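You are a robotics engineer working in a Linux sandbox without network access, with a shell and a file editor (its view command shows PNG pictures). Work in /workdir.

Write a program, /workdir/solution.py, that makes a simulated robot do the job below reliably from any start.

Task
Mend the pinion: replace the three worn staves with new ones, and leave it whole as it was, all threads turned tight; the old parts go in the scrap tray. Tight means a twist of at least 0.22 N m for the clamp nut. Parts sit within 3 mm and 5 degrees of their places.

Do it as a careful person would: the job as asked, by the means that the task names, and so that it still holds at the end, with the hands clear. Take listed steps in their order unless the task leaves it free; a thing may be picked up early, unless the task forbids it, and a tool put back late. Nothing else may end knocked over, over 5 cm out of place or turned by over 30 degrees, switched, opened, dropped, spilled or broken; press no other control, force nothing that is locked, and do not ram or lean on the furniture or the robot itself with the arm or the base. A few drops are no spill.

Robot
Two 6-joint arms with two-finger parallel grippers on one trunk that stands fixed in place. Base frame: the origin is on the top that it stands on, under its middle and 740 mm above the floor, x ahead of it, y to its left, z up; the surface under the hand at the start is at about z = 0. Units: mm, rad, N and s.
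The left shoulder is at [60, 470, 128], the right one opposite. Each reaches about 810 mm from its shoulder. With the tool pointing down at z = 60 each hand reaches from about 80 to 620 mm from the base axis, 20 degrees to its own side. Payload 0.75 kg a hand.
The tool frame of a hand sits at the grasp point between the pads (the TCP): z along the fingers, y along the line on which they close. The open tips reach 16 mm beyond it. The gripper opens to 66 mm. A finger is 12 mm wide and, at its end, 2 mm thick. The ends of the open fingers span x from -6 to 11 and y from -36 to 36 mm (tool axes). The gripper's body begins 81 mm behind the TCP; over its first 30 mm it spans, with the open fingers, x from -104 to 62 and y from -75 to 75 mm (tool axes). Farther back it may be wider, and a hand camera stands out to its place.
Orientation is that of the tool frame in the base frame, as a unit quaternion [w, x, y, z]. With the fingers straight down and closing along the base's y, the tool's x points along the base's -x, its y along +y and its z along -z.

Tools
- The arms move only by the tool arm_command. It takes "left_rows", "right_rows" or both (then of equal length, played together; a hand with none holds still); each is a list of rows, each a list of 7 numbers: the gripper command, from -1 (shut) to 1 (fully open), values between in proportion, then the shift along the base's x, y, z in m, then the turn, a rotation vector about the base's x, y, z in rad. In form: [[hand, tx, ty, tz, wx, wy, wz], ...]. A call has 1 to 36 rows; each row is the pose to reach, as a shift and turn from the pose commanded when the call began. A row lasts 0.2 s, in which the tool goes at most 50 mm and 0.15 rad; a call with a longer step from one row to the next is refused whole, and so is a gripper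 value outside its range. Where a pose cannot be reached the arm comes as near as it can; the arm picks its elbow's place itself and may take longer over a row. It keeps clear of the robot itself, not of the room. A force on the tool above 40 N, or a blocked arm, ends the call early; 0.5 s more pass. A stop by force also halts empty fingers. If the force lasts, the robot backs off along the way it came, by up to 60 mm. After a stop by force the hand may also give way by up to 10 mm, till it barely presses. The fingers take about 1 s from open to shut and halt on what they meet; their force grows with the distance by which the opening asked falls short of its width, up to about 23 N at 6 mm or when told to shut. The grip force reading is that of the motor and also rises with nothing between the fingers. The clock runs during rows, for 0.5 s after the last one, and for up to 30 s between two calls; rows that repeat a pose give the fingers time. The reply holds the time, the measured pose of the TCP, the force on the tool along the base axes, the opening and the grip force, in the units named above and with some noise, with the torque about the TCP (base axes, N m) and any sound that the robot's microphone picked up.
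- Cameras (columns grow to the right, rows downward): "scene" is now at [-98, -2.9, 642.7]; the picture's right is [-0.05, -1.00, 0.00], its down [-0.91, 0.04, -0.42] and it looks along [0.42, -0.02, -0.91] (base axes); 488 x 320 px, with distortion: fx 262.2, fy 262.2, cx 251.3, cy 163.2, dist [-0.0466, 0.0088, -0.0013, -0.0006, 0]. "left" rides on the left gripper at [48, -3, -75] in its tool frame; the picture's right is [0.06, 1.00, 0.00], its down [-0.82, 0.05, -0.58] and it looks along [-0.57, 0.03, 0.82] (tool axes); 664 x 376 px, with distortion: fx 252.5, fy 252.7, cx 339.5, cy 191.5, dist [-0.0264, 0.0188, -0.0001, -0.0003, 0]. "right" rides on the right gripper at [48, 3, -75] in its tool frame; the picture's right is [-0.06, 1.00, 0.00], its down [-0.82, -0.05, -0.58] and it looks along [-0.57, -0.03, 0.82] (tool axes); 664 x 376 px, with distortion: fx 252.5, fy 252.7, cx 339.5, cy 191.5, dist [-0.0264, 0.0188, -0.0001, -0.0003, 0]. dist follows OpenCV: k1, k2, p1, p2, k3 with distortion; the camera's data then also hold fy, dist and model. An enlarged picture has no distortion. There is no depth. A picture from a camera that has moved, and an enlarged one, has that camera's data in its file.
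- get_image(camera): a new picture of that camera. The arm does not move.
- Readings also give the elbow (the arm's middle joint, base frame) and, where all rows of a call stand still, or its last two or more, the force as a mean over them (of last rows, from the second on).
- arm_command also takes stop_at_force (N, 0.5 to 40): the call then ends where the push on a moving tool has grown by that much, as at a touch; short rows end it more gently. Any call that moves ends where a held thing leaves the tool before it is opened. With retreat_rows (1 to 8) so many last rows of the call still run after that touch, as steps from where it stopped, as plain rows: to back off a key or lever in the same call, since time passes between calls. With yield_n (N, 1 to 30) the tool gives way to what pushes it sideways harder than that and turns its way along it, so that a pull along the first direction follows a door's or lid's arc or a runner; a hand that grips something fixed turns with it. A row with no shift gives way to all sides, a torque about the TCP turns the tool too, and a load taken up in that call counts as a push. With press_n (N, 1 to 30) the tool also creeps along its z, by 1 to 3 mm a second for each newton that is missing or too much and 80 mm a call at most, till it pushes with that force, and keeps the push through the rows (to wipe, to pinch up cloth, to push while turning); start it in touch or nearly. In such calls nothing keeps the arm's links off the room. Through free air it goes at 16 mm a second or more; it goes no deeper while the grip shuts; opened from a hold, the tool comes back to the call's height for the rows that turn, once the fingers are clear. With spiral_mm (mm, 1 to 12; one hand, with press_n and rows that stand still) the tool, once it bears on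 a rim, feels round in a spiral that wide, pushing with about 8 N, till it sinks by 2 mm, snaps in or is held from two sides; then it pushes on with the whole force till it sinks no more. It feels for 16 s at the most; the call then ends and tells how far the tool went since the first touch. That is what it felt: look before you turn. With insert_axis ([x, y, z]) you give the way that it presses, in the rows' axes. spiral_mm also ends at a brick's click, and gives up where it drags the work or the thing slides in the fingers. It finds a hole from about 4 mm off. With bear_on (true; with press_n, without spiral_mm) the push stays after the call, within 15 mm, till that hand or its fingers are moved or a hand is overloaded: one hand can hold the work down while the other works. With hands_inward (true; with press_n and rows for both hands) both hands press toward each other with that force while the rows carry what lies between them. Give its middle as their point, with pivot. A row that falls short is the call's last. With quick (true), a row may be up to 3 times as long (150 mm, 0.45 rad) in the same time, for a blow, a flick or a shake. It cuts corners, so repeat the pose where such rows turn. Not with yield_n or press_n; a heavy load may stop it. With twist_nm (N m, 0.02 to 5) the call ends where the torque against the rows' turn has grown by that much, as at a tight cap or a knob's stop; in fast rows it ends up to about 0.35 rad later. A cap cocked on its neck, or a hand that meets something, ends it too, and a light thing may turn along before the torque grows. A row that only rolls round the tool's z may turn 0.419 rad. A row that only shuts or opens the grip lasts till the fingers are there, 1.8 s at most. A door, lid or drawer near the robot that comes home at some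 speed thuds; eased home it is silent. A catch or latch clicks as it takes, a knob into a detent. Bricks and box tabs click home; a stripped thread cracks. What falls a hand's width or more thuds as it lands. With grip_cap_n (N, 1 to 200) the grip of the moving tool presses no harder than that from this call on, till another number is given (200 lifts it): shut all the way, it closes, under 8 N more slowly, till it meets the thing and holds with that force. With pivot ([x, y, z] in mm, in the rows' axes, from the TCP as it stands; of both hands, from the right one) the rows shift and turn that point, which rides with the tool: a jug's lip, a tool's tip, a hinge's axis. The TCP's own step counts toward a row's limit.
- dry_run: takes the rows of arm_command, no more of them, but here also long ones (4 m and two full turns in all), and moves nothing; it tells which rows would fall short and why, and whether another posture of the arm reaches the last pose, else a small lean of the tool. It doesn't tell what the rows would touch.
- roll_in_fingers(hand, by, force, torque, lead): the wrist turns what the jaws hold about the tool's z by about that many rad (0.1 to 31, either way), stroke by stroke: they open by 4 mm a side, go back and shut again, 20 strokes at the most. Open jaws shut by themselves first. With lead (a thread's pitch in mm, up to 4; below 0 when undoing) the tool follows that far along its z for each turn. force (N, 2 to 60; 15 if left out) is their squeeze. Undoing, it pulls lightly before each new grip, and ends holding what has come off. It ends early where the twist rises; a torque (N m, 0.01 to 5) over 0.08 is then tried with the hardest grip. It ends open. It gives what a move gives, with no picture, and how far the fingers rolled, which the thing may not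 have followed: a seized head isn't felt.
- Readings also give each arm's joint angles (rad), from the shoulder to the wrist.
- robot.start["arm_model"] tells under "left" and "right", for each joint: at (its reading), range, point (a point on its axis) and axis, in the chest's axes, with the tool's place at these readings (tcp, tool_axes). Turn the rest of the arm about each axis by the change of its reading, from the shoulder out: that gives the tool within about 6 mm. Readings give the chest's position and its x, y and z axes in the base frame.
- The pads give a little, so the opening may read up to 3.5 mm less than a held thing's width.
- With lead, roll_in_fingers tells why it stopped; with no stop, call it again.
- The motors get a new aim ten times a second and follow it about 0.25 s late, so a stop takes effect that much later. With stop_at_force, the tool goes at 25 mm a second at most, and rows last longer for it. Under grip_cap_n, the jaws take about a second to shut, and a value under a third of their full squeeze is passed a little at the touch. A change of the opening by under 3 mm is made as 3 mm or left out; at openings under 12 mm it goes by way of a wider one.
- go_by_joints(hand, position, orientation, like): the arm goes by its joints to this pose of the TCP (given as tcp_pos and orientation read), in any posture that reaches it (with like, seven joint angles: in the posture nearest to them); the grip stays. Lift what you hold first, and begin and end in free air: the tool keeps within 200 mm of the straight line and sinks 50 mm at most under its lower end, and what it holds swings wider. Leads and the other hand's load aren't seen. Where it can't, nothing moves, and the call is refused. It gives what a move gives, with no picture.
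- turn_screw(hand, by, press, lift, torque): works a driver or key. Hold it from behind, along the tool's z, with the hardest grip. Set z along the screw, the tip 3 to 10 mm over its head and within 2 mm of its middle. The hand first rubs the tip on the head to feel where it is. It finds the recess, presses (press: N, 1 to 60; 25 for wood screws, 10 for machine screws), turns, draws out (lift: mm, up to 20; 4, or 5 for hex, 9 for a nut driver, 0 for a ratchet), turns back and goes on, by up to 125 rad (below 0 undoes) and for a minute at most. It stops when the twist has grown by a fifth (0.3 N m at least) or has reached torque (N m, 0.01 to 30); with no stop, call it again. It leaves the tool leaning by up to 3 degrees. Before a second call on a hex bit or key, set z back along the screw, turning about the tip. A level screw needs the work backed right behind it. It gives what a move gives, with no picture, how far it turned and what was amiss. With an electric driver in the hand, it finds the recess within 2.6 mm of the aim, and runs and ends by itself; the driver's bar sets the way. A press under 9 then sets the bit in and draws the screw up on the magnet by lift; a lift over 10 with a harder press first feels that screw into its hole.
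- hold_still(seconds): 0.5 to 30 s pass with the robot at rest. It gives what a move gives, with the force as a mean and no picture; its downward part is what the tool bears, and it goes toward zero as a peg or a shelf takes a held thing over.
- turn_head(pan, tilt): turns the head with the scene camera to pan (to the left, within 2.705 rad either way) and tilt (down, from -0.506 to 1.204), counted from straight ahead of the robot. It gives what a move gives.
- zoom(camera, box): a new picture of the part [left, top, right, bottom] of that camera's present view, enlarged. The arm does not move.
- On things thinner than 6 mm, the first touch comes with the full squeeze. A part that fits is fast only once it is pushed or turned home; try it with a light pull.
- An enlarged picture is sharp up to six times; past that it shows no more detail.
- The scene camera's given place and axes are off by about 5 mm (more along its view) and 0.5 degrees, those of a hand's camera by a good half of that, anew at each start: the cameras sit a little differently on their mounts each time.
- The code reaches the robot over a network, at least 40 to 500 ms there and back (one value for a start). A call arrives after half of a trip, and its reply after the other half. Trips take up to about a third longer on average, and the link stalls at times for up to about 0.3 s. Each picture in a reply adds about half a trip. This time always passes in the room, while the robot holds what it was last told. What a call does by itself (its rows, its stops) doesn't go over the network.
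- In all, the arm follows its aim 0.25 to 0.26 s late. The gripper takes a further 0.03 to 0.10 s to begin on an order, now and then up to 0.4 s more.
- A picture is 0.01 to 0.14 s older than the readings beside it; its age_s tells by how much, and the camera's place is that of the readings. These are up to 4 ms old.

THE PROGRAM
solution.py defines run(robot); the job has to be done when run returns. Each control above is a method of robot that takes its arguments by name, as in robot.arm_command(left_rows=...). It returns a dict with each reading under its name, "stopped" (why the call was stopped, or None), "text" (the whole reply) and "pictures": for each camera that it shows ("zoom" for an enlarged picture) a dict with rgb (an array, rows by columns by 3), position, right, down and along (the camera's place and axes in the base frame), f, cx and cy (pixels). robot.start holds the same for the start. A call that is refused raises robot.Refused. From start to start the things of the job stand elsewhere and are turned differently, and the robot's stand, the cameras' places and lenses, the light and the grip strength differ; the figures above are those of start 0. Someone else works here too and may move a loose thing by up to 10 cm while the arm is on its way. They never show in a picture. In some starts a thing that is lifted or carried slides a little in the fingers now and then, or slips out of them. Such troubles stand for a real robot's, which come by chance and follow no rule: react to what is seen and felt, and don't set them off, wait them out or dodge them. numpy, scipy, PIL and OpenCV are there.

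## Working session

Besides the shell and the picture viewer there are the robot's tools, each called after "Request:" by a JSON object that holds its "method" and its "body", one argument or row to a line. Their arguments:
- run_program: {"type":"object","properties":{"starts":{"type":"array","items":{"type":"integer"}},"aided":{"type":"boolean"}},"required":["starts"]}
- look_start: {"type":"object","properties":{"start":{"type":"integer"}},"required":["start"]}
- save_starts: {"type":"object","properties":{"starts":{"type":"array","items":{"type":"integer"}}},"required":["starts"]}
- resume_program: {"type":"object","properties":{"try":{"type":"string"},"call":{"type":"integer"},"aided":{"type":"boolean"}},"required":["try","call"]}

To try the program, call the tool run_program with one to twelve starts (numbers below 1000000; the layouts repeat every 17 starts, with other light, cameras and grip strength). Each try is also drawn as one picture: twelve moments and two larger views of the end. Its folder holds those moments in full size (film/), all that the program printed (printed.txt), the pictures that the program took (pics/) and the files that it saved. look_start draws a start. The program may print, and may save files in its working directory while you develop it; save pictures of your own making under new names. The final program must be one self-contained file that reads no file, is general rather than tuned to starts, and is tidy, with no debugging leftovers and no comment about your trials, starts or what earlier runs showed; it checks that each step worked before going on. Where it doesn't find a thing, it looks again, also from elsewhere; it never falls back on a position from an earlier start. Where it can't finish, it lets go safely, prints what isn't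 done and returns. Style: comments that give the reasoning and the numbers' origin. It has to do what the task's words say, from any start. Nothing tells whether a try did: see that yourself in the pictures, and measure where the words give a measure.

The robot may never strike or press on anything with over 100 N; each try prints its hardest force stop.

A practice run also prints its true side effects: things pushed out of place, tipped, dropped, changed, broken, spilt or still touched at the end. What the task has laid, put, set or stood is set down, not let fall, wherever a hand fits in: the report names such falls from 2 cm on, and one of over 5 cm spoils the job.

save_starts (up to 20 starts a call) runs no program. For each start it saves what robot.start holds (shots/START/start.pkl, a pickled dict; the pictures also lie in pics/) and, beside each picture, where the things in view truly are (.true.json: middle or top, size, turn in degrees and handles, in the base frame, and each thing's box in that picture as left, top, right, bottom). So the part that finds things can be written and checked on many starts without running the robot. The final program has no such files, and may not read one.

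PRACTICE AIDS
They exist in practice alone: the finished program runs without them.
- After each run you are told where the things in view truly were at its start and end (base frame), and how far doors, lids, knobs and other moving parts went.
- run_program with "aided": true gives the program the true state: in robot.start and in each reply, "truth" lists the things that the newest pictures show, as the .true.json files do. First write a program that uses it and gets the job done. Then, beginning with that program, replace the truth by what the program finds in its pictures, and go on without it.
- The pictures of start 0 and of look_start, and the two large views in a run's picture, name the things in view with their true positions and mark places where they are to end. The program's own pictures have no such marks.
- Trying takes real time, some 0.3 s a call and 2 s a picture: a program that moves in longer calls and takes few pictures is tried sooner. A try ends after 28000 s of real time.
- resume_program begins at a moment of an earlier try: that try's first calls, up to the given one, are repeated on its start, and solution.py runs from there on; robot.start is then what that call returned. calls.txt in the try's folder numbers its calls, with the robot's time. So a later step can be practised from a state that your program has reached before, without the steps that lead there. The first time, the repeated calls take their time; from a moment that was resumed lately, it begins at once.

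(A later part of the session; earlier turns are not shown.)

```bash
cd /workdir && cat dev/src/50_clamp.py
```

```text
# ---------------------------------------------------------------------------------------------------------------
# The nut and the top disc

# A way to hold a part: the point gripped and the hand's possible bearings, both in the part's frame; where that point
# then lies in the tool frame; the opening to come with, the one read with the part, and how far that may be off.
Hold = namedtuple('Hold', 'point sides at opening width slack', defaults=[3.0])
BY_TIPS = Hold(17 * Z, (-np.pi / 2, np.pi / 2), np.array([0.7, 0, 4]), WIDEST, 53.0)
BY_TIPS_LYING = BY_TIPS._replace(point=15 * Z, at=np.array([PAD_X, 0, 12]))     # they lie only 7 mm over the bench
BY_WINGS = [Hold(np.array([x, 0, 18]), (0, np.pi), np.array([PAD_X, 0, 11]), 16.0, 3.3, 1.6) for x in (-20, 20)]
BY_RIM = Hold(1.5 * Z, np.array([-0.6, 0, 0.6, 2.54, np.pi, 3.74]), PADS, WIDEST, 36.5)
ANYHOW = Hold(9 * Z, np.arange(-2, 3) * 0.25 + [[0], [np.pi]], np.array([PAD_X, 0, TIP_Z]), 46.0, 22.0, 19.0)
BY_HUB = Hold(28 * Z, np.arange(24) * np.pi / 12, PADS, WIDEST, 41.2)
# How the nut may lie, as a tilt and the doubt about that: upright; cocked any way, as on the edge of the pinion's
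# plate; on its rim and its wing tips; upside down.
NUT_TILTS = [(0 * X, 0.01), (0 * X, 0.15), *((0.35 * heading(k * np.pi / 4), 0.2) for k in range(4)),
             (2.13 * X, 0.1), (2.55 * X, 0.25), (3.0 * X, 0.25)]
NUT_LOOSE_Z = 162.0                     # where the nut's base rests on the stud before the thread takes
# The grip on the wings' tips slips at 0.3 N m, and creeps even under less. So on its thread the nut is turned by the
# fingers standing as a fork astride its cone: they meet the wings' faces 0.95 rad from crosswise.
FORK, FORK_PLAY = 34.0, 0.95
FORK_OVER = np.array([0.7, 0.0, 25.0])              # the nut's base in the tool frame then
STROKE = 1.9                            # the wrist turns this far either side of its middle bearing
TIGHT = 0.45                            # N m; twice what is asked, as the wrist's friction blurs readings by 0.1


def next_from(begin, angle, way):
    """The first bearing from `begin` on, going that way round, which equals `angle` but for half turns."""
    return begin + way * ((way * (angle - begin)) % np.pi)


class Clamp:
    """Takes the nut and the top disc off and puts them back, with the arm that is nearer."""

    def __init__(self, bench):
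        self.bench = bench
        self.arm = bench.nearest(bench.centre)
        self.side = bench.facing(self.arm, bench.centre)        # strokes of the wrist lie evenly about this bearing
        self.nut = bench.centre + NUT_Z * Z         # where each was last seen or put
        self.disc = bench.centre + DISC_Z * Z
        self.wings = self.nut_home = self.disc_home = None
        self.failures = 0       # tries at picking up the nut since the last one that worked

    # Finding

    def on_pinion(self, place):
        return gap(place, self.bench.centre) < 15 and place[2] > SEAT_Z

    def see_nut(self, place, skew=0.0):
        """The nut's Fit if it is near that place, however it lies."""
        arm, middle, best = self.arm, at_height(place, max(place[2], 0) + 12), None
        if not self.bench.in_sight(arm, middle):
            return None
        view = self.bench.look_down(arm, middle, self.bench.facing(arm, place) + skew, 130, 2)
        for tilt, doubt in NUT_TILTS:
            fit = locate(view, about(nut_shape, 12 * Z), middle, turn(tilt), [3, 3, 3, doubt, doubt, 0.1], 22,
                         np.radians(np.arange(0, 360 if tilt.any() else 180, 10)))
            under, fit.pos = fit.pos - 12 * Z, fit.pos - 12 * fit.rot[:, 2]
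            # An upright nut looks much like one that is upside down and farther off, which would be in the bench.
            if fit.share > SEEN - 0.06 and under[2] > -8 and is_brass(view, fit.pos, fit.rot):
                if not best or fit.count > best.count:
                    best, self.nut, self.wings = fit, under, yaw_of(fit.rot)
                    self.bench.note('nut', self.nut)
                if fit.share > 0.65 and doubt < 0.1:
                    break
        return best

    def spot_nut(self, place):
        """The same for a nut up to 120 mm from the place, which is first sought by its colour from farther off."""
        arm, bench = self.arm, self.bench
        if bench.in_sight(arm, place + 12 * Z):
            view = bench.look_down(arm, place + 12 * Z, bench.facing(arm, place), 285)
            if 'leaflet' in bench.things:       # it has a picture of the nut
                view.hide(bench.things['leaflet'])
            plan = Plan(view, place, (120, 120), place[2] + 12, 3.0)
            score, spot, _ = plan.match(plan.brass(), nut_stamp, 50, [0])[0]
            if score > 0.3:
                return self.see_nut(spot - 12 * Z) or self.see_nut(spot - 12 * Z, 1.3)
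        return None

    def find_nut(self):
        bench = self.bench
        if fit := self.see_nut(self.nut):
            return fit
        for places in (bench.likely_places('nut', self.nut, Plan.brass, nut_stamp, 50, 10),
                       [bench.centre + (DISC_Z + DISC_THICK) * Z, *bench.nooks()]):
            for place in places:
                if fit := self.spot_nut(place):
                    return fit
        raise Trouble('the nut was not found')

    def see_disc(self, place):
        """The top disc's Fit if it is near that place, with x toward its blind hole."""
        if not self.bench.in_sight(self.arm, place + DISC_THICK * Z):
            return None
        for side in self.bench.facing(self.arm, place) + np.array([0, 0.8, -0.8]):
            view = self.bench.look_down(self.arm, place + DISC_THICK * Z, side, 190)
            fit = locate(view, bare_disc_shape, place, LEVEL, [3, 3, 4, 0.05, 0.05, 0.1], 25,
                         np.radians(np.arange(0, 90, 5)))
            if fit.share < SEEN:
                return None
            if len(blind := blind_holes(view, fit.pos, fit.rot)) == 1:
                self.disc, fit.rot = fit.pos, fit.rot @ turn(blind[0] * np.pi / 4 * Z)
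                self.bench.note('disc', fit.pos, fit.rot)
                return fit
        raise Trouble("the top disc's way round could not be told")

    def find_disc(self):
        """It may also have dropped onto the pinion, and stuck on the tenons or the arbor."""
        for places in (self.bench.likely_places('disc', self.disc, Plan.dark_spots, holes_stamp, 68, DISC_THICK),
                       [self.bench.centre + (DISC_Z + rise) * Z for rise in (5, 20, 35)]):
            for place in places:
                if fit := self.see_disc(place):
                    return fit
        raise Trouble('the top disc was not found')

    # Gripping

    def pick_up(self, name, pos, rot, hold, sides=()):
        """Take a part by this hold if there is room, in line with it if possible, and near to these bearings."""
        arm, sides = self.arm, np.array([self.bench.facing(self.arm, pos), *sides])
        points = self.bench.obstacles(name, 'pinion' if self.on_pinion(pos) else None)
        leaning = [(lean, rot @ hand_axes(side, lean))
                   for side in np.ravel(hold.sides) for lean in np.arange(-31, 32) * 0.1]
        grips = [(12 * abs(lean) + 0.5 * np.abs(wrap(yaw_of(axes) - sides)).max(),
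                  with_point_at(pos + rot @ hold.point, axes, hold.at))
                 for lean, axes in leaning if tilt_of(-axes[:, 2]) < SLANT + 0.05]
        if not (grip := arm.best_of(grips, Room(points, hold.opening, hold.width), 8)):
            return False
        arm.come_down(*grip, hold.opening)
        arm.seize(pos, rot, hold.width, hold.slack)
        del self.bench.things[name]
        arm.lift(20, 2.5)
        return True

    def take_nut(self, fit):
        """Take it by the first hold that has room; the last, across its cone as it comes, will do for moving it."""
        tilt, cone = tilt_of(fit.rot[:, 2]), at_height(fit.pos + 7 * fit.rot[:, 2], self.nut[2])
        holds = [BY_TIPS, *BY_WINGS] if tilt < 1 else [BY_TIPS_LYING] + [BY_RIM] * int(tilt > 2.5)
        ways = [(fit.pos, fit.rot, hold) for hold in holds] + [(cone, turn(self.wings * Z), ANYHOW)]
        # After two grips that have failed on the bench, something unforeseen is taken to be in the fingers' way.
        on_bench, self.failures = self.nut[2] < SEAT_Z, self.failures + 1
        taken = not (on_bench and self.failures > 2) and any(self.pick_up('nut', *way) for way in ways)
        self.failures = 0
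        if not taken:
            arms = sorted(self.bench.arms, key=lambda arm: arm is not self.arm)
            if on_bench and any(self.drag_nut(arm) for arm in arms):
                raise Mishap('the nut had to be drawn into the open')
            raise Trouble('the hand finds no room at the nut')

    def drag_nut(self, arm):
        """Shut fingers need little room: their tips press on the nut with some 8 N and draw it along the bench."""
        points, facing, top = self.bench.obstacles('nut'), self.bench.facing(arm, self.nut), self.nut + 12 * Z
        poses = [(4 * lean + 0.3 * abs(skew), with_point_at(top, hand_axes(facing + skew, lean), [PAD_X, 0, TIP_Z]))
                 for skew in np.arange(-12, 12) * np.pi / 12 for lean in np.arange(0, SLANT, 0.1)]
        steps = sorted(ring(ORIGIN, 45), key=lambda step: -sum(gap(points.T, top + s * step).min() for s in (0.3, 1)))
        for step in steps[:10]:
            within = [(cost, (pos, rot)) for cost, (pos, rot) in poses if arm.reaches(pos + step, rot)]
            if pose := arm.best_of(within, Room(points, 0), 12):
                self.bench.use(arm).come_down(pose[0] + 20 * Z, pose[1], 0)
                if arm.touch(30):
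                    arm.lift(-2, 2)
                    arm.glide(arm.target()[0] + step, pose[1], 4)
                    self.nut = self.nut + step / 2      # it may have come all the way, or not at all
                arm.lift(30)
                return True
        return False

    def take_disc(self, fit):
        """The turn that it needs to go home is shared out between the hand's bearings here and over the pinion."""
        at_home = self.side + yaw_of(fit.rot) - yaw_of(self.disc_home[1])
        if not self.pick_up('disc', fit.pos, fit.rot, BY_HUB, [at_home]):
            raise Trouble('the hand finds no room at the top disc')
        if self.on_pinion(fit.pos):
            self.arm.lift(CLEAR_Z - self.arm.pos[2], 5)

    def in_line(self, hold):
        """Whether the hand has its part by this hold, and straight enough to put it on the pinion."""
        arm = self.arm
        return abs(arm.width - hold.width) < 3 and tilt_of(-arm.held[1][:, 2]) < 0.08 and arm.mishaps < 2

    # The thread. A `way` of 1 undoes the nut, one of -1 does it up.

    def stand_fork(self, way):
        """Stand the fingers across the wings, with 0.55 rad of the play left; gives the angle of the stroke."""
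        arm = self.arm
        side = next_from(self.side - way * (STROKE + 0.1), self.wings + way * (FORK_PLAY - 0.55), way)
        pos, rot = with_point_at(self.nut, hand_axes(side), FORK_OVER)
        if np.linalg.norm(arm.pos - pos) > 10:
            arm.come_down(pos, rot)
        else:
            arm.roll(side - self.side - wrap(yaw_of(arm.target()[1]) - self.side))
            if np.linalg.norm(arm.pos - pos) > 1.8:
                arm.place(pos, rot, 1.2)
        arm.fingers(FORK)
        return self.side + way * STROKE - side

    def end_stroke(self, stroke):
        """Open the fork, and reckon where its stroke has left the nut."""
        turned = stroke - np.sign(stroke) * 0.55
        self.wings, self.nut = self.wings + turned, self.nut + turned / (2 * np.pi) * PITCH * Z
        self.arm.fingers(WIDEST)

    def spin(self, way, height):
        """Run the nut along its thread till it has passed that height. The limit on the twist is only a guard."""
        while way * (height - self.nut[2]) > 0:
            stroke = self.stand_fork(way)
            self.arm.roll(stroke, twist_nm=TIGHT if way < 0 else 2 * TIGHT)
            self.end_stroke(stroke)

    def grip_nut(self, begin, way):
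        """Grip the wings' tips, at the hand's first bearing from `begin` on that suits them; gives that bearing."""
        side = next_from(begin, self.wings + np.pi / 2, way)
        self.arm.come_down(*with_point_at(self.nut + BY_TIPS.point, hand_axes(side), BY_TIPS.at))
        self.arm.seize(self.nut, turn(self.wings * Z), BY_TIPS.width)
        return side

    def comes_along(self, side, way):
        """Turn the held nut to the stroke's end and pull with some 12 N; if its thread holds, let go of it."""
        arm = self.arm
        arm.twist(self.side + way * STROKE - side, self.nut)
        before = arm.pos[2]
        arm.lift(5.5 + arm.lag()[2], 2.0)
        if arm.pos[2] - before > 3:
            return True
        arm.lift(arm.lag()[2], 2.0)
        arm.fingers(WIDEST)
        return False

    def nut_off(self):
        """Bring the nut to a free place on the bench, from the stud or from wherever else it is."""
        arm, bench = self.arm, self.bench
        if not arm.held and self.on_pinion(self.find_nut().pos):
            self.nut_home = self.nut_home or self.nut[2]
            self.spin(1, self.nut_home + 8)         # the thread ends some 10 mm up
        spots = bench.free_spots(arm, 35, [ring(spot, 95) for spot in bench.free_spots(arm, DISC_R)[:1]])
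        for _ in range(8):
            if arm.held:
                self.nut = bench.set_down(arm, spots)
                bench.note('nut', self.nut)
                return
            if not self.on_pinion((fit := self.find_nut()).pos):
                self.take_nut(fit)
            elif self.comes_along(self.grip_nut(self.side - STROKE, 1), 1):
                arm.lift(25)
        raise Trouble('the nut does not come off')

    def onto_stud(self):
        """Set the held nut on the stud and press lightly; gives the hand's bearing."""
        arm, side = self.arm, self.side + np.pi - STROKE
        stud, rot = self.disc_home[0] - DISC_Z * Z, hand_axes(side)
        arm.travel(*arm.holding_at(stud + (STUD_Z + 22) * Z, rot), LOADED_Z)
        arm.see_held(arm.look(arm.pos - 10 * Z, 2.0), nut_shape)
        arm.place(*arm.holding_at(stud + (STUD_Z + 8) * Z, rot), 0.7, arm.held[0], 6)
        self.nut = stud + NUT_LOOSE_Z * Z
        arm.glide(*arm.holding_at(self.nut - 3 * Z, rot), 2)
        arm.jiggle(1.0)                 # the stud's tip centres the nut
        return side

    def nut_on(self):
        """Start the nut on the stud, and run it down to within a turn and a half of its seat."""
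        arm = self.arm
        if not arm.held and not self.on_pinion((fit := self.find_nut()).pos):
            self.take_nut(fit)
        if arm.held and not self.in_line(BY_TIPS):
            self.nut_off()
            raise Mishap('the nut had to be set down for a better grip')
        if arm.held or self.nut[2] > self.nut_home + 8:
            if self.comes_along(self.onto_stud() if arm.held else self.grip_nut(self.side + STROKE, -1), -1):
                raise Mishap('the thread did not take')
            self.find_nut()
        self.spin(-1, self.nut_home + 2.5)

    def tighten(self):
        arm = self.arm
        self.find_nut()
        for _ in range(8):
            stroke = self.stand_fork(-1)
            # The first steps only take up the play, so they tell the wrist's own friction.
            friction, twist, turned = np.mean([arm.creep(-0.06) for _ in range(4)]), 0.0, -0.24
            while turned > stroke:
                step = -0.08 if twist < 0.17 else -0.025        # on its seat the twist grows by up to 9 N m a rad
                twist, turned = arm.creep(step) - friction, turned + step
                if twist > TIGHT:
                    arm.roll(0.4)
                    arm.fingers(WIDEST)
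                    if self.find_nut().pos[2] > self.nut_home + 2.5:
                        raise Trouble('the nut is tight before it is home')
                    return
            self.end_stroke(turned)
        raise Trouble('the nut does not get tight')

    # The disc

    def disc_off(self):
        """Bring the top disc to a free place on the bench."""
        arm, bench = self.arm, self.bench
        spots = bench.free_spots(arm, DISC_R)
        if not arm.held:
            fit = self.find_disc()
            self.disc_home = self.disc_home or (fit.pos, turn(yaw_of(fit.rot) * Z))
            self.take_disc(fit)
        self.disc = bench.set_down(arm, spots)
        bench.note('disc', self.disc)

    def disc_on(self):
        arm, (home, axes) = self.arm, self.disc_home

        def over(height):
            return with_point_at(home + height * Z, axes @ arm.held[1].T, arm.held[0])
        if not arm.held:
            self.take_disc(self.find_disc())
        if not self.in_line(BY_HUB) or abs(wrap(yaw_of(over(0)[1]) - self.side)) > STROKE:
            self.disc_off()
            raise Mishap('the top disc had to be set down for a better grip')
        arm.travel(*arm.within_reach(*over(STUD_Z + 22 - DISC_Z)), LOADED_Z)
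        self.disc = home
        arm.see_held(arm.look(), bare_disc_shape)
        # The square hole has 6 mm of room about the stud, so the disc is lined up once more just above the arbor.
        arm.place(*over(STUD_Z + 10 - DISC_Z), 1.5, arm.held[0])
        arm.place(*over(44), 0.7, arm.held[0], 6)
        # First the arbor's taper and then the tenons' chamfers lead it, each over some 2.5 mm sideways.
        for height in (28, 14, 4, -4):
            arm.glide(*over(height), 2.5)
            if arm.lag()[2] > 3.5 - min(height, 0):
                arm.jiggle()
            if arm.lag()[2] > 4.5 - min(height, 0):
                raise Mishap('the top disc does not go down')
        arm.ease()
        arm.fingers(WIDEST)
        arm.lift(40)
        fit = self.see_disc(home)
        if not fit or abs(fit.pos[2] - home[2]) > 2.5 or np.linalg.norm(rotvec(fit.rot @ axes.T)) > 0.05:
            raise Mishap('the top disc does not sit as it did')
```

```bash
cd /workdir && grep -n "!!\|GRIP\|see_nut" runs/049_start0/say.txt | cut -c1-220 | sed -n 1,110p
```

```text
43:[30 70s] FIT see_nut<find_nut [192.57  44.5  163.34] moved [ 0.21 -0.04 -0.66] [-0.44 -0.52 90.34] share 0.72 n 229
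99:[89 233s] FIT see_nut<find_nut [192.7   44.84 172.06] moved [0.13 0.35 0.3 ] [-0.26 -0.3  23.66] share 0.75 n 239
109:[102 268s] FIT see_nut<find_nut [192.68  44.78 172.86] moved [-0.02 -0.07  0.8 ] [ -0.41   0.49 166.02] share 0.70 n 233
119:[113 302s] FIT see_nut<find_nut [192.76  44.62 173.35] moved [ 0.08 -0.16  0.49] [ -0.73   0.47 166.62] share 0.70 n 234
127:[121 328s] GRIP set_down<nut_off left [399.58 132.12  20.74] side 166.71 lean -0.20 room 27.98
137:[136 360s] FIT see_nut<find_nut [399.56 131.09  12.35] moved [-0.26  0.04  0.35] [-0.3  -0.98 77.01] share 0.73 n 234
138:[136 360s] GRIP pick_up<<genexpr> left [400.1  130.88  21.36] side 167.01 lean 0.78 room 26.53
148:[146 388s] !! SLIP nut 95 [286.  32. 172.]
154:[154 404s] FIT see_nut<find_nut [284.61  33.54  11.58] moved [-0.75  2.02 -0.42] [ 1.6   0.7  97.69] share 0.68 n 224
161:[161 426s] FIT see_nut<find_nut [284.74  33.65  12.12] moved [0.13 0.11 0.12] [ 0.78  0.46 98.38] share 0.70 n 232
162:[161 426s] GRIP pick_up<<genexpr> left [287.65  34.04  19.98] side -171.44 lean -35.14 room 1.63
168:[167 449s] GRIP set_down<nut_off left [391.35 131.24  19.87] side 166.41 lean -34.43 room 17.07
178:[182 482s] FIT see_nut<find_nut [388.95 131.43  12.13] moved [0.01 0.69 0.13] [-0.2  -1.13 76.77] share 0.74 n 238
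179:[182 482s] GRIP pick_up<<genexpr> left [389.48 131.19  21.14] side 166.76 lean 0.79 room 26.43
189:[192 511s] !! SLIP nut 98 [207. 141. 172.]
195:[198 520s] FIT see_nut<find_nut [214.2  138.35   9.19] moved [ 7.47 -4.04 -2.81] [  0.62   1.39 131.95] share 0.26 n 86
196:[198 520s] FIT see_nut<find_nut [218.74 144.21  12.25] moved [12.01  1.82  0.25] [  3.21  -0.52 120.41] share 0.25 n 86
197:[198 520s] FIT see_nut<find_nut [213.26 136.24   7.86] moved [ 6.53 -6.15 -4.14] [ 1.    4.76 -1.45] share 0.30 n 102
198:[198 520s] FIT see_nut<find_nut [213.36 136.69   8.88] moved [ 6.63 -5.71 -3.12] [  2.09  -0.38 -29.89] share 0.27 n 90
199:[198 520s] FIT see_nut<find_nut [210.44 142.11  14.51] moved [ 3.71 -0.28  2.51] [ -2.77   3.54 140.92] share 0.28 n 93
200:[198 520s] FIT see_nut<find_nut [216.56 137.83   7.26] moved [ 9.83 -4.56 -4.74] [ -1.    -0.04 -49.07] share 0.26 n 90
201:[198 520s] FIT see_nut<find_nut [218.39 154.62   8.95] moved [11.66 12.23 -3.05] [  3.24   0.07 152.1 ] share 0.58 n 193
202:[198 520s] FIT see_nut<find_nut [216.23 151.83  10.92] moved [ 9.5   9.44 -1.08] [  7.38  -2.15 138.93] share 0.44 n 129
203:[198 520s] FIT see_nut<find_nut [213.1  142.14  12.32] moved [ 6.37 -0.25  0.32] [-3.84  2.57 59.12] share 0.30 n 74
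210:[203 536s] FIT see_nut<find_nut [212.72 136.83   4.15] moved [ -5.67 -17.79  -7.85] [  0.36   0.69 132.08] share 0.32 n 108
211:[203 536s] FIT see_nut<find_nut [212.56 137.15   5.09] moved [ -5.84 -17.47  -6.91] [  0.76   4.42 131.44] share 0.30 n 101
212:[203 536s] FIT see_nut<find_nut [210.18 140.78  12.21] moved [ -8.21 -13.84   0.21] [  -2.48    0.44 -140.72] share 0.28 n 95
213:[203 536s] FIT see_nut<find_nut [210.75 140.27  13.33] moved [ -7.64 -14.35   1.33] [  -4.84   -0.94 -163.62] share 0.30 n 102
214:[203 536s] FIT see_nut<find_nut [215.3  136.29   6.32] moved [ -3.09 -18.33  -5.68] [  2.87  -0.02 -50.66] share 0.28 n 90
215:[203 536s] FIT see_nut<find_nut [212.16 138.11  10.48] moved [ -6.24 -16.51  -1.52] [  8.89  -7.71 178.32] share 0.30 n 97
216:[203 536s] FIT see_nut<find_nut [218.17 154.48   8.22] moved [-0.22 -0.14 -3.78] [  2.65   0.44 152.39] share 0.59 n 188
217:[203 536s] FIT see_nut<find_nut [216.01 152.32  11.96] moved [-2.38 -2.3  -0.04] [  4.33  -2.31 138.79] share 0.34 n 102
218:[203 536s] FIT see_nut<find_nut [212.45 141.92  12.96] moved [ -5.94 -12.7    0.96] [-5.06  0.59 29.72] share 0.35 n 86
219:[203 536s] GRIP pick_up<<genexpr> left None
220:[203 536s] GRIP pick_up<<genexpr> left [211.04 158.58  18.59] side -56.26 lean -22.92 room 0.02
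226:[210 562s] GRIP set_down<nut_off left [407.31 130.31  25.82] side 166.69 lean -23.79 room 27.97
236:[228 605s] FIT see_nut<find_nut [399.3  118.15   8.78] moved [ -4.1  -12.55  -3.22] [  0.34   1.61 150.08] share 0.21 n 70
237:[228 605s] FIT see_nut<find_nut [395.45 118.82  12.1 ] moved [ -7.94 -11.88   0.1 ] [  4.34   5.47 170.5 ] share 0.24 n 81
238:[228 605s] FIT see_nut<find_nut [395.27 116.09  10.47] moved [ -8.12 -14.61  -1.53] [ 7.4  -1.74  0.72] share 0.26 n 87
239:[228 605s] FIT see_nut<find_nut [392.86 115.92  10.68] moved [-10.53 -14.78  -1.32] [ 6.74  0.73 -0.7 ] share 0.27 n 84
240:[228 605s] FIT see_nut<find_nut [398.44 126.27   7.8 ] moved [-4.95 -4.43 -4.2 ] [ -0.49  -1.09 -20.7 ] share 0.25 n 83
241:[228 605s] FIT see_nut<find_nut [397.42 118.85  12.91] moved [ -5.98 -11.85   0.91] [  1.18  -1.75 -28.93] share 0.26 n 89
242:[228 605s] FIT see_nut<find_nut [395.4  116.19   9.67] moved [ -7.99 -14.51  -2.33] [ 1.06 -0.56  2.72] share 0.71 n 212
243:[228 605s] FIT see_nut<find_nut [405.44 120.95   6.25] moved [ 2.04 -9.75 -5.75] [  2.68  -2.53 -20.48] share 0.30 n 76
244:[228 605s] FIT see_nut<find_nut [390.91 119.99  11.8 ] moved [-12.48 -10.71  -0.2 ] [  1.26   2.12 179.87] share 0.25 n 62
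245:[228 605s] GRIP pick_up<<genexpr> left [395.33 115.37  20.42] side -87.20 lean 8.49 room 12.80
256:[238 638s] GRIP set_down<nut_off left [384.01 107.01  29.01] side -166.14 lean -40.11 room 13.60
263:[253 670s] !! Mishap regrip take_nut<attempt
267:[258 681s] FIT see_nut<find_nut [371.61 103.52  10.62] moved [-20.48  -2.88  -1.38] [ -0.99  -0.11 119.4 ] share 0.21 n 65
268:[258 681s] FIT see_nut<find_nut [371.57 103.61  10.95] moved [-20.52  -2.8   -1.05] [ -0.26   0.68 120.06] share 0.20 n 61
269:[258 681s] FIT see_nut<find_nut [370.85  97.98  12.96] moved [-21.24  -8.43   0.96] [  0.59   0.43 120.85] share 0.22 n 69
270:[258 681s] FIT see_nut<find_nut [370.48  93.09  13.9 ] moved [-21.61 -13.32   1.9 ] [ 0.31  3.45 89.51] share 0.24 n 76
271:[258 681s] FIT see_nut<find_nut [371.29  90.04  12.75] moved [-20.8  -16.36   0.75] [  0.02   2.9  -30.71] share 0.21 n 69
272:[258 681s] FIT see_nut<find_nut [371.52  90.03  12.07] moved [-20.57 -16.38   0.07] [ -1.62   0.93 -71.18] share 0.24 n 76
273:[258 681s] FIT see_nut<find_nut [372.76  93.78  12.54] moved [-19.33 -12.63   0.54] [-0.63  1.29 80.38] share 0.23 n 67
274:[258 681s] FIT see_nut<find_nut [370.77 100.64  12.63] moved [-21.32  -5.77   0.63] [ -0.13  -1.34 -60.66] share 0.25 n 61
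275:[258 681s] FIT see_nut<find_nut [374.78 103.54  13.7 ] moved [-17.31  -2.86   1.7 ] [ -2.25   3.71 -37.91] share 0.26 n 58
278:[262 694s] FIT see_nut<spot_nut [355.94 107.69  13.83] moved [-9.15 16.28  1.83] [  0.79  -1.24 131.57] share 0.29 n 93
279:[262 694s] FIT see_nut<spot_nut [355.96 107.65  13.56] moved [-9.13 16.24  1.56] [  1.89  -2.75 131.63] share 0.31 n 98
280:[262 694s] FIT see_nut<spot_nut [359.31 106.74  10.18] moved [-5.79 15.34 -1.82] [10.08 -0.87 82.08] share 0.27 n 87
281:[262 694s] FIT see_nut<spot_nut [356.3  105.35  11.22] moved [-8.79 13.94 -0.78] [ -1.9    0.8  -39.12] share 0.32 n 109
282:[262 694s] FIT see_nut<spot_nut [357.77 106.48  11.57] moved [-7.33 15.07 -0.43] [  0.94  -2.88 -41.67] share 0.30 n 102
283:[262 694s] FIT see_nut<spot_nut [357.42 105.21  13.3 ] moved [-7.67 13.81  1.3 ] [  3.73   1.51 -97.96] share 0.28 n 91
284:[262 694s] FIT see_nut<spot_nut [364.53 100.73   8.62] moved [-0.56  9.33 -3.38] [  0.1   -0.93 -76.3 ] share 0.60 n 182
285:[262 694s] FIT see_nut<spot_nut [364.04 100.57   9.97] moved [-1.05  9.16 -2.03] [ -3.05  -0.41 -79.05] share 0.32 n 94
286:[262 694s] FIT see_nut<spot_nut [354.14 105.12  13.21] moved [-10.95  13.72   1.21] [  0.56  -2.   -81.67] share 0.34 n 81
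287:[262 694s] GRIP pick_up<<genexpr> left [363.78 100.67  19.37] side -166.22 lean 8.05 room 17.10
298:[272 725s] GRIP set_down<nut_off left [384.27 107.06  30.38] side -166.09 lean -40.11 room 14.94
305:[286 755s] !! Mishap regrip take_nut<attempt
309:[291 766s] FIT see_nut<find_nut [370.51  92.99  10.43] moved [-19.39 -15.46  -1.57] [ -0.09   0.01 101.95] share 0.20 n 65
310:[291 766s] FIT see_nut<find_nut [368.23  98.15  17.59] moved [-21.68 -10.3    5.59] [  3.19  -0.5  100.39] share 0.22 n 71
311:[291 766s] FIT see_nut<find_nut [368.78  95.69  17.71] moved [-21.12 -12.76   5.71] [-2.44  1.   98.34] share 0.26 n 85
312:[291 766s] FIT see_nut<find_nut [370.43 103.96  13.65] moved [-19.47  -4.49   1.65] [-0.41  2.76 58.45] share 0.25 n 82
313:[291 766s] FIT see_nut<find_nut [368.14 103.72  13.07] moved [-21.76  -4.73   1.07] [  0.24   1.76 -31.7 ] share 0.24 n 70
314:[291 766s] FIT see_nut<find_nut [371.31  91.32   9.75] moved [-18.59 -17.13  -2.25] [ -6.51  -0.87 -70.56] share 0.23 n 76
315:[291 766s] FIT see_nut<find_nut [369.05  97.36   8.56] moved [-20.85 -11.09  -3.44] [ -3.11   4.95 100.6 ] share 0.23 n 68
316:[291 766s] FIT see_nut<find_nut [368.78 104.04  11.71] moved [-21.12  -4.41  -0.29] [ -3.66  -2.92 -71.06] share 0.26 n 68
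317:[291 766s] FIT see_nut<find_nut [376.53 106.95   8.  ] moved [-13.37  -1.5   -4.  ] [  7.31  -4.36 -25.85] share 0.34 n 73
320:[295 778s] FIT see_nut<spot_nut [355.19 110.83  13.37] moved [-10.71  14.38   1.37] [  0.63  -1.67 128.78] share 0.28 n 89
321:[295 778s] FIT see_nut<spot_nut [355.16 110.52  13.54] moved [-10.74  14.07   1.54] [  2.36  -5.39 130.15] share 0.28 n 88
322:[295 778s] FIT see_nut<spot_nut [358.66 109.82  10.39] moved [-7.24 13.36 -1.61] [  0.28   1.34 -57.7 ] share 0.30 n 95
323:[295 778s] FIT see_nut<spot_nut [354.62 108.07  13.43] moved [-11.28  11.61   1.43] [ -0.31   3.69 -48.35] share 0.29 n 98
324:[295 778s] FIT see_nut<spot_nut [357.91 110.4   14.08] moved [-7.99 13.94  2.08] [  1.21  -0.18 -19.13] share 0.30 n 105
325:[295 778s] FIT see_nut<spot_nut [357.9  111.29  14.22] moved [-8.   14.84  2.22] [  0.18  -2.57 -50.82] share 0.25 n 80
326:[295 778s] FIT see_nut<spot_nut [363.11 104.16   9.29] moved [-2.79  7.71 -2.71] [ -0.96  -2.08 -77.72] share 0.59 n 179
327:[295 778s] FIT see_nut<spot_nut [362.85 103.67   9.88] moved [-3.05  7.22 -2.12] [ -3.19   1.84 -78.84] share 0.31 n 90
328:[295 778s] FIT see_nut<spot_nut [353.34 108.15  14.6 ] moved [-12.56  11.7    2.6 ] [ -4.6   -2.23 -81.56] share 0.26 n 62
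329:[295 778s] GRIP pick_up<<genexpr> left [362.32 104.38  20.04] side -167.45 lean 7.96 room 17.37
340:[304 807s] GRIP set_down<nut_off left [384.23 107.07  30.04] side -166.14 lean -40.11 room 14.64
347:[318 837s] !! Mishap regrip take_nut<attempt
351:[323 849s] FIT see_nut<find_nut [374.39 103.41   7.65] moved [-14.44  -4.82  -4.35] [ -0.16  -1.1  140.2 ] share 0.20 n 66
352:[323 849s] FIT see_nut<find_nut [367.61 105.51  13.97] moved [-21.23  -2.72   1.97] [ 2.13  0.08 68.1 ] share 0.23 n 73
353:[323 849s] FIT see_nut<find_nut [368.15 104.32  12.23] moved [-20.68  -3.91   0.23] [ 0.59  1.67 60.65] share 0.21 n 67
354:[323 849s] FIT see_nut<find_nut [367.39  94.69  14.23] moved [-21.44 -13.54   2.23] [ 3.51  0.69 91.88] share 0.22 n 70
355:[323 849s] FIT see_nut<find_nut [370.33  98.45   7.02] moved [-18.51  -9.78  -4.98] [ -1.19   1.06 -79.65] share 0.20 n 69
356:[323 849s] FIT see_nut<find_nut [367.72  92.13  14.73] moved [-21.12 -16.1    2.73] [  1.02   2.34 -48.67] share 0.22 n 73
357:[323 849s] FIT see_nut<find_nut [367.87 102.25  10.61] moved [-20.97  -5.98  -1.39] [ 1.22  0.11 60.85] share 0.26 n 75
358:[323 849s] FIT see_nut<find_nut [367.78 106.85  13.87] moved [-21.06  -1.38   1.87] [  0.66   0.17 -90.21] share 0.21 n 54
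359:[323 849s] FIT see_nut<find_nut [374.55 106.43  10.63] moved [-14.28  -1.8   -1.37] [-1.91 -1.32 50.06] share 0.27 n 52
362:[327 861s] FIT see_nut<spot_nut [352.59 110.11  12.13] moved [-9.25 16.88  0.13] [  1.49  -2.06 130.69] share 0.29 n 92
363:[327 861s] FIT see_nut<spot_nut [352.4  109.9   12.95] moved [-9.43 16.67  0.95] [  5.12  -4.16 131.54] share 0.35 n 111
364:[327 861s] FIT see_nut<spot_nut [350.87 107.16  13.11] moved [-10.97  13.93   1.11] [  2.31   3.48 -69.01] share 0.29 n 90
365:[327 861s] FIT see_nut<spot_nut [366.09 101.96  12.76] moved [4.26 8.72 0.76] [ 0.59  1.14 57.5 ] share 0.30 n 100
366:[327 861s] FIT see_nut<spot_nut [352.25 112.73  11.91] moved [-9.58 19.5  -0.09] [ 2.25  0.32 89.04] share 0.27 n 88
367:[327 861s] FIT see_nut<spot_nut [348.63 111.94   9.92] moved [-13.2   18.71  -2.08] [  0.     2.52 128.18] share 0.28 n 86
368:[327 861s] FIT see_nut<spot_nut [360.54 103.12   9.39] moved [-1.29  9.89 -2.61] [ -1.35  -2.64 -77.91] share 0.58 n 176
369:[327 861s] FIT see_nut<spot_nut [360.45 102.94  10.  ] moved [-1.39  9.71 -2.  ] [ -3.95  -0.31 -79.41] share 0.29 n 85
370:[327 861s] FIT see_nut<spot_nut [352.04 103.16  13.85] moved [-9.8   9.92  1.85] [ -4.    -0.98 -71.65] share 0.28 n 68
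371:[327 861s] GRIP pick_up<<genexpr> left [359.72 103.46  20.13] side -167.56 lean 8.01 room 14.53
382:[338 894s] GRIP set_down<nut_off left [383.48 106.89  29.95] side -166.14 lean -40.11 room 14.54
```

```bash
cd /workdir && cp -r dev/src dev/src_049 && grep -n "def upright" -A6 dev/src/*.py && grep -n "def tilt_of" -A4 dev/src/*.py && grep -n "def hand_axes" -A8 dev/src/*.py && grep -n "^DOWN" dev/src/*.py && grep -n "def with_point_at" -A4 dev/src/*.py && grep -n "def unit" -A4 dev/src/*.py && grep -n "def bearing" -A3 dev/src/*.py; cat dev/y12.py | head -50
```

```text
dev/src/00_head.py:94:def upright(axis):
dev/src/00_head.py-95-    """The least rotation that turns `axis` into the vertical."""
dev/src/00_head.py-96-    cross = np.cross(unit(axis), Z)
dev/src/00_head.py-97-    return turn(unit(cross) * np.arctan2(np.linalg.norm(cross), unit(axis)[2]))
dev/src/00_head.py:90:def tilt_of(axis):
dev/src/00_head.py-91-    return np.arccos(np.clip(axis[2], -1, 1))
dev/src/00_head.py-92-
dev/src/00_head.py-93-
dev/src/00_head.py-94-def upright(axis):
dev/src/00_head.py:71:def hand_axes(side, lean=0.0):
dev/src/00_head.py-72-    """Tool axes with the camera's side (tool x) toward the bearing `side`, the wrist leaning that way by `lean`."""
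dev/src/00_head.py-73-    return turn(Z * (side + np.pi)) @ turn(-Y * lean) @ DOWN
dev/src/00_head.py-74-
dev/src/00_head.py-75-
dev/src/00_head.py-76-def with_point_at(place, rot, point):
dev/src/00_head.py-77-    """The tool's pose with axes `rot` that brings `point` (tool frame) to `place`."""
dev/src/00_head.py-78-    return place - rot @ point, rot
dev/src/00_head.py-79-
dev/src/00_head.py:18:DOWN = np.diag([-1.0, 1.0, -1.0])       # the tool's axes with the fingers straight down
dev/src/00_head.py:76:def with_point_at(place, rot, point):
dev/src/00_head.py-77-    """The tool's pose with axes `rot` that brings `point` (tool frame) to `place`."""
dev/src/00_head.py-78-    return place - rot @ point, rot
dev/src/00_head.py-79-
dev/src/00_head.py-80-
dev/src/00_head.py:29:def unit(v):
dev/src/00_head.py-30-    v = np.asarray(v, float)
dev/src/00_head.py-31-    return v / np.maximum(np.linalg.norm(v, axis=-1, keepdims=True), 1e-12)
dev/src/00_head.py-32-
dev/src/00_head.py-33-
dev/src/00_head.py:46:def bearing(v):
dev/src/00_head.py-47-    return np.arctan2(v[1], v[0])
dev/src/00_head.py-48-
dev/src/00_head.py-49-
SEED = 0
def main(robot):
    """practice only: let nut and disc fall along their way, and fetch them again"""
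    rng = np.random.default_rng(int(abs(robot.start['left_tcp_pos'][0] * robot.start['right_tcp_pos'][1]) * 100) + SEED)
    bench = Bench(robot); attempt(bench, bench.survey); clamp = Clamp(bench); arm = clamp.arm
    attempt(bench, clamp.nut_off)
    def take_nut(self):
        if not arm.held:
            if self.on_pinion((fit := self.find_nut()).pos):
                self.nut_off(); raise Mishap('was on the stud')
            self.take_nut(fit)
        if not self.in_line(BY_TIPS):
            self.nut_off(); raise Mishap('regrip')
    def take_disc(self):
        if not arm.held: self.take_disc(self.find_disc())
        if not self.in_line(BY_HUB):
            self.disc_off(); raise Mishap('regrip')
    def drop(name, spot, lo, hi):
        way = at_height(spot - bench.centre, 0); d = min(rng.uniform(lo, hi), np.linalg.norm(way))
        p = at_height(bench.centre + unit(way) * d, LOADED_Z)
        arm.travel(*arm.within_reach(p, hand_axes(clamp.side + rng.uniform(-1, 1))), LOADED_Z)
        arm.fingers(WIDEST); arm.wait(1.5); say('!! SLIP', name, round(d), arm.pos.round()); come_clear(arm)
        scene_zoom(robot, at_height(p, 30), 1.6, 'dropped')
    out = []
    try:
        for i in range(NUT_DROPS):
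            attempt(bench, take_nut.__get__(clamp)); drop('nut', clamp.nut, 10, 110)
            clamp.nut = bench.centre + NUT_LOOSE_Z * Z
            attempt(bench, clamp.nut_off); out.append('n')
    except Trouble as e: out.append(f'NUT {e}')
    try:
        attempt(bench, clamp.disc_off)
        for i in range(DISC_DROPS):
            attempt(bench, take_disc.__get__(clamp)); drop('disc', clamp.disc, 10, 230)
            clamp.disc = bench.centre + DISC_Z * Z
            attempt(bench, clamp.disc_off); out.append('d')
    except Trouble as e: out.append(f'DISC {e}')
    print(*out); say('OUT', *out)
    bench.let_go()
NUT_DROPS, DISC_DROPS = 6, 4
```

```bash
cd /workdir && grep -n "NUT" dev/src/20_parts.py | head -20 && sed -n 1,60p dev/src/20_parts.py
```

```text
12:NUT_Z, STUD_Z = 152.0, 164.0            # the nut's base when it is home; the tip of the thread
61:NUT = [Solid([r * heading(a) + z * Z for r, z in ((18, 0), (18, 3), (9.9, 12)) for a in np.arange(24) * np.pi / 12]),
67:    edges = np.vstack([solid.shown(eye) for solid in NUT] + [arc_edge(z * Z, 5.8, ANY, 30) for z in (0, 12)])
68:    return edges, np.any([solid.hides(edges[:, 0], eye) for solid in NUT], 0)


# ---------------------------------------------------------------------------------------------------------------
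# The parts. Sizes were measured in enlarged pictures; heights named _Z are above the bench.

RING = 50.0                             # the eight staves stand on this radius
STAVE_L, STAVE_R, TENON_L, TENON_R = 96.0, 10.0, 10.0, 6.0
SEAT_Z, FOOT_Z = 38.0, 28.0             # the lower disc's face; a stave's lower tip
DISC_Z = 114.0                          # the top disc's underside
DISC_R, DISC_THICK, HOLE_R = 68.5, 15.0, 6.5        # a disc's wooden face, within its iron band
HUB_R, HUB_TOP, SQUARE = 20.0, 38.0, 22.6           # the top disc's hub, from the disc's underside, and its hole
NUT_Z, STUD_Z = 152.0, 164.0            # the nut's base when it is home; the tip of the thread
PITCH = 1.75
RACK, RACK_BAR = (180.0, 80.0), (180.0, 44.0)       # its foot, and the bar on that which has the holes
RACK_TOP_Z, RACK_PITCH = 16.0, 60.0
TRAY, TRAY_RIM_Z, TRAY_FLOOR_Z = (170.0, 130.0), 35.0, 4.0


def hole_place(k):
    return RING * heading(k * np.pi / 4)


def disc_shape(eye):
    """The top disc about the middle of its underside: its rim and its holes."""
    face = DISC_THICK * Z
    edges = np.vstack([arc_edge(face, DISC_R, RED, 120)] +
                      [arc_edge(face + hole_place(k), HOLE_R, -RED, 20) for k in range(8)])
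    return edges, behind_posts(edges[:, 0], eye, [(ORIGIN, HUB_R + 1, 0, HUB_TOP + 12)])


def bare_disc_shape(eye):
    """The same without the nut, when the square hole in its hub shows as well."""
    edges, hidden = disc_shape(eye)
    top, half = HUB_TOP * Z, SQUARE / 2
    sides = [line_edge(top + half * (out - along), top + half * (out + along), out, -RED, 14)
             for out, along in ((X, Y), (-X, Y), (Y, X), (-Y, X))]
    return np.vstack([edges] + sides), np.r_[hidden, np.zeros(4 * 14, bool)]


def blind_holes(view, pos, rot):
    """One of the four holes that face the square's sides doesn't show on the disc's face, which tells its way round.

    Gives the numbers of those that may be that one: more than one if the fingers are in the way.
    """
    change = {}
    for k in (0, 2, 4, 6):
        inner, outer = (view.colours(pos + ring(hole_place(k) + DISC_THICK * Z, r) @ rot.T)
                        for r in (HOLE_R - 1.5, HOLE_R + 2))
        if len(inner) == len(outer) == 24:
            change[k] = np.mean(contrast(inner, outer, (inner + outer) / 2, ANY))
    return [k for k in change if change[k] < 0.4 * max(change.values())] or [k for k in (0, 2, 4, 6) if k not in change]


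def holes_stamp(x, y):
    angle = wrap(np.arctan2(y, x), np.pi / 4)
    away = np.hypot(np.hypot(x, y) * np.cos(angle) - RING, np.hypot(x, y) * np.sin(angle))
    return (away < HOLE_R - 1) * 1.0 - ((away > HOLE_R + 3) & (away < 16))


WING = [(8.3, 11.7), (17.2, 24.8), (23.5, 24.8), (26.8, 21.5), (26.8, 12.3), (16.4, 3), (8.3, 3)]   # radius, height
```

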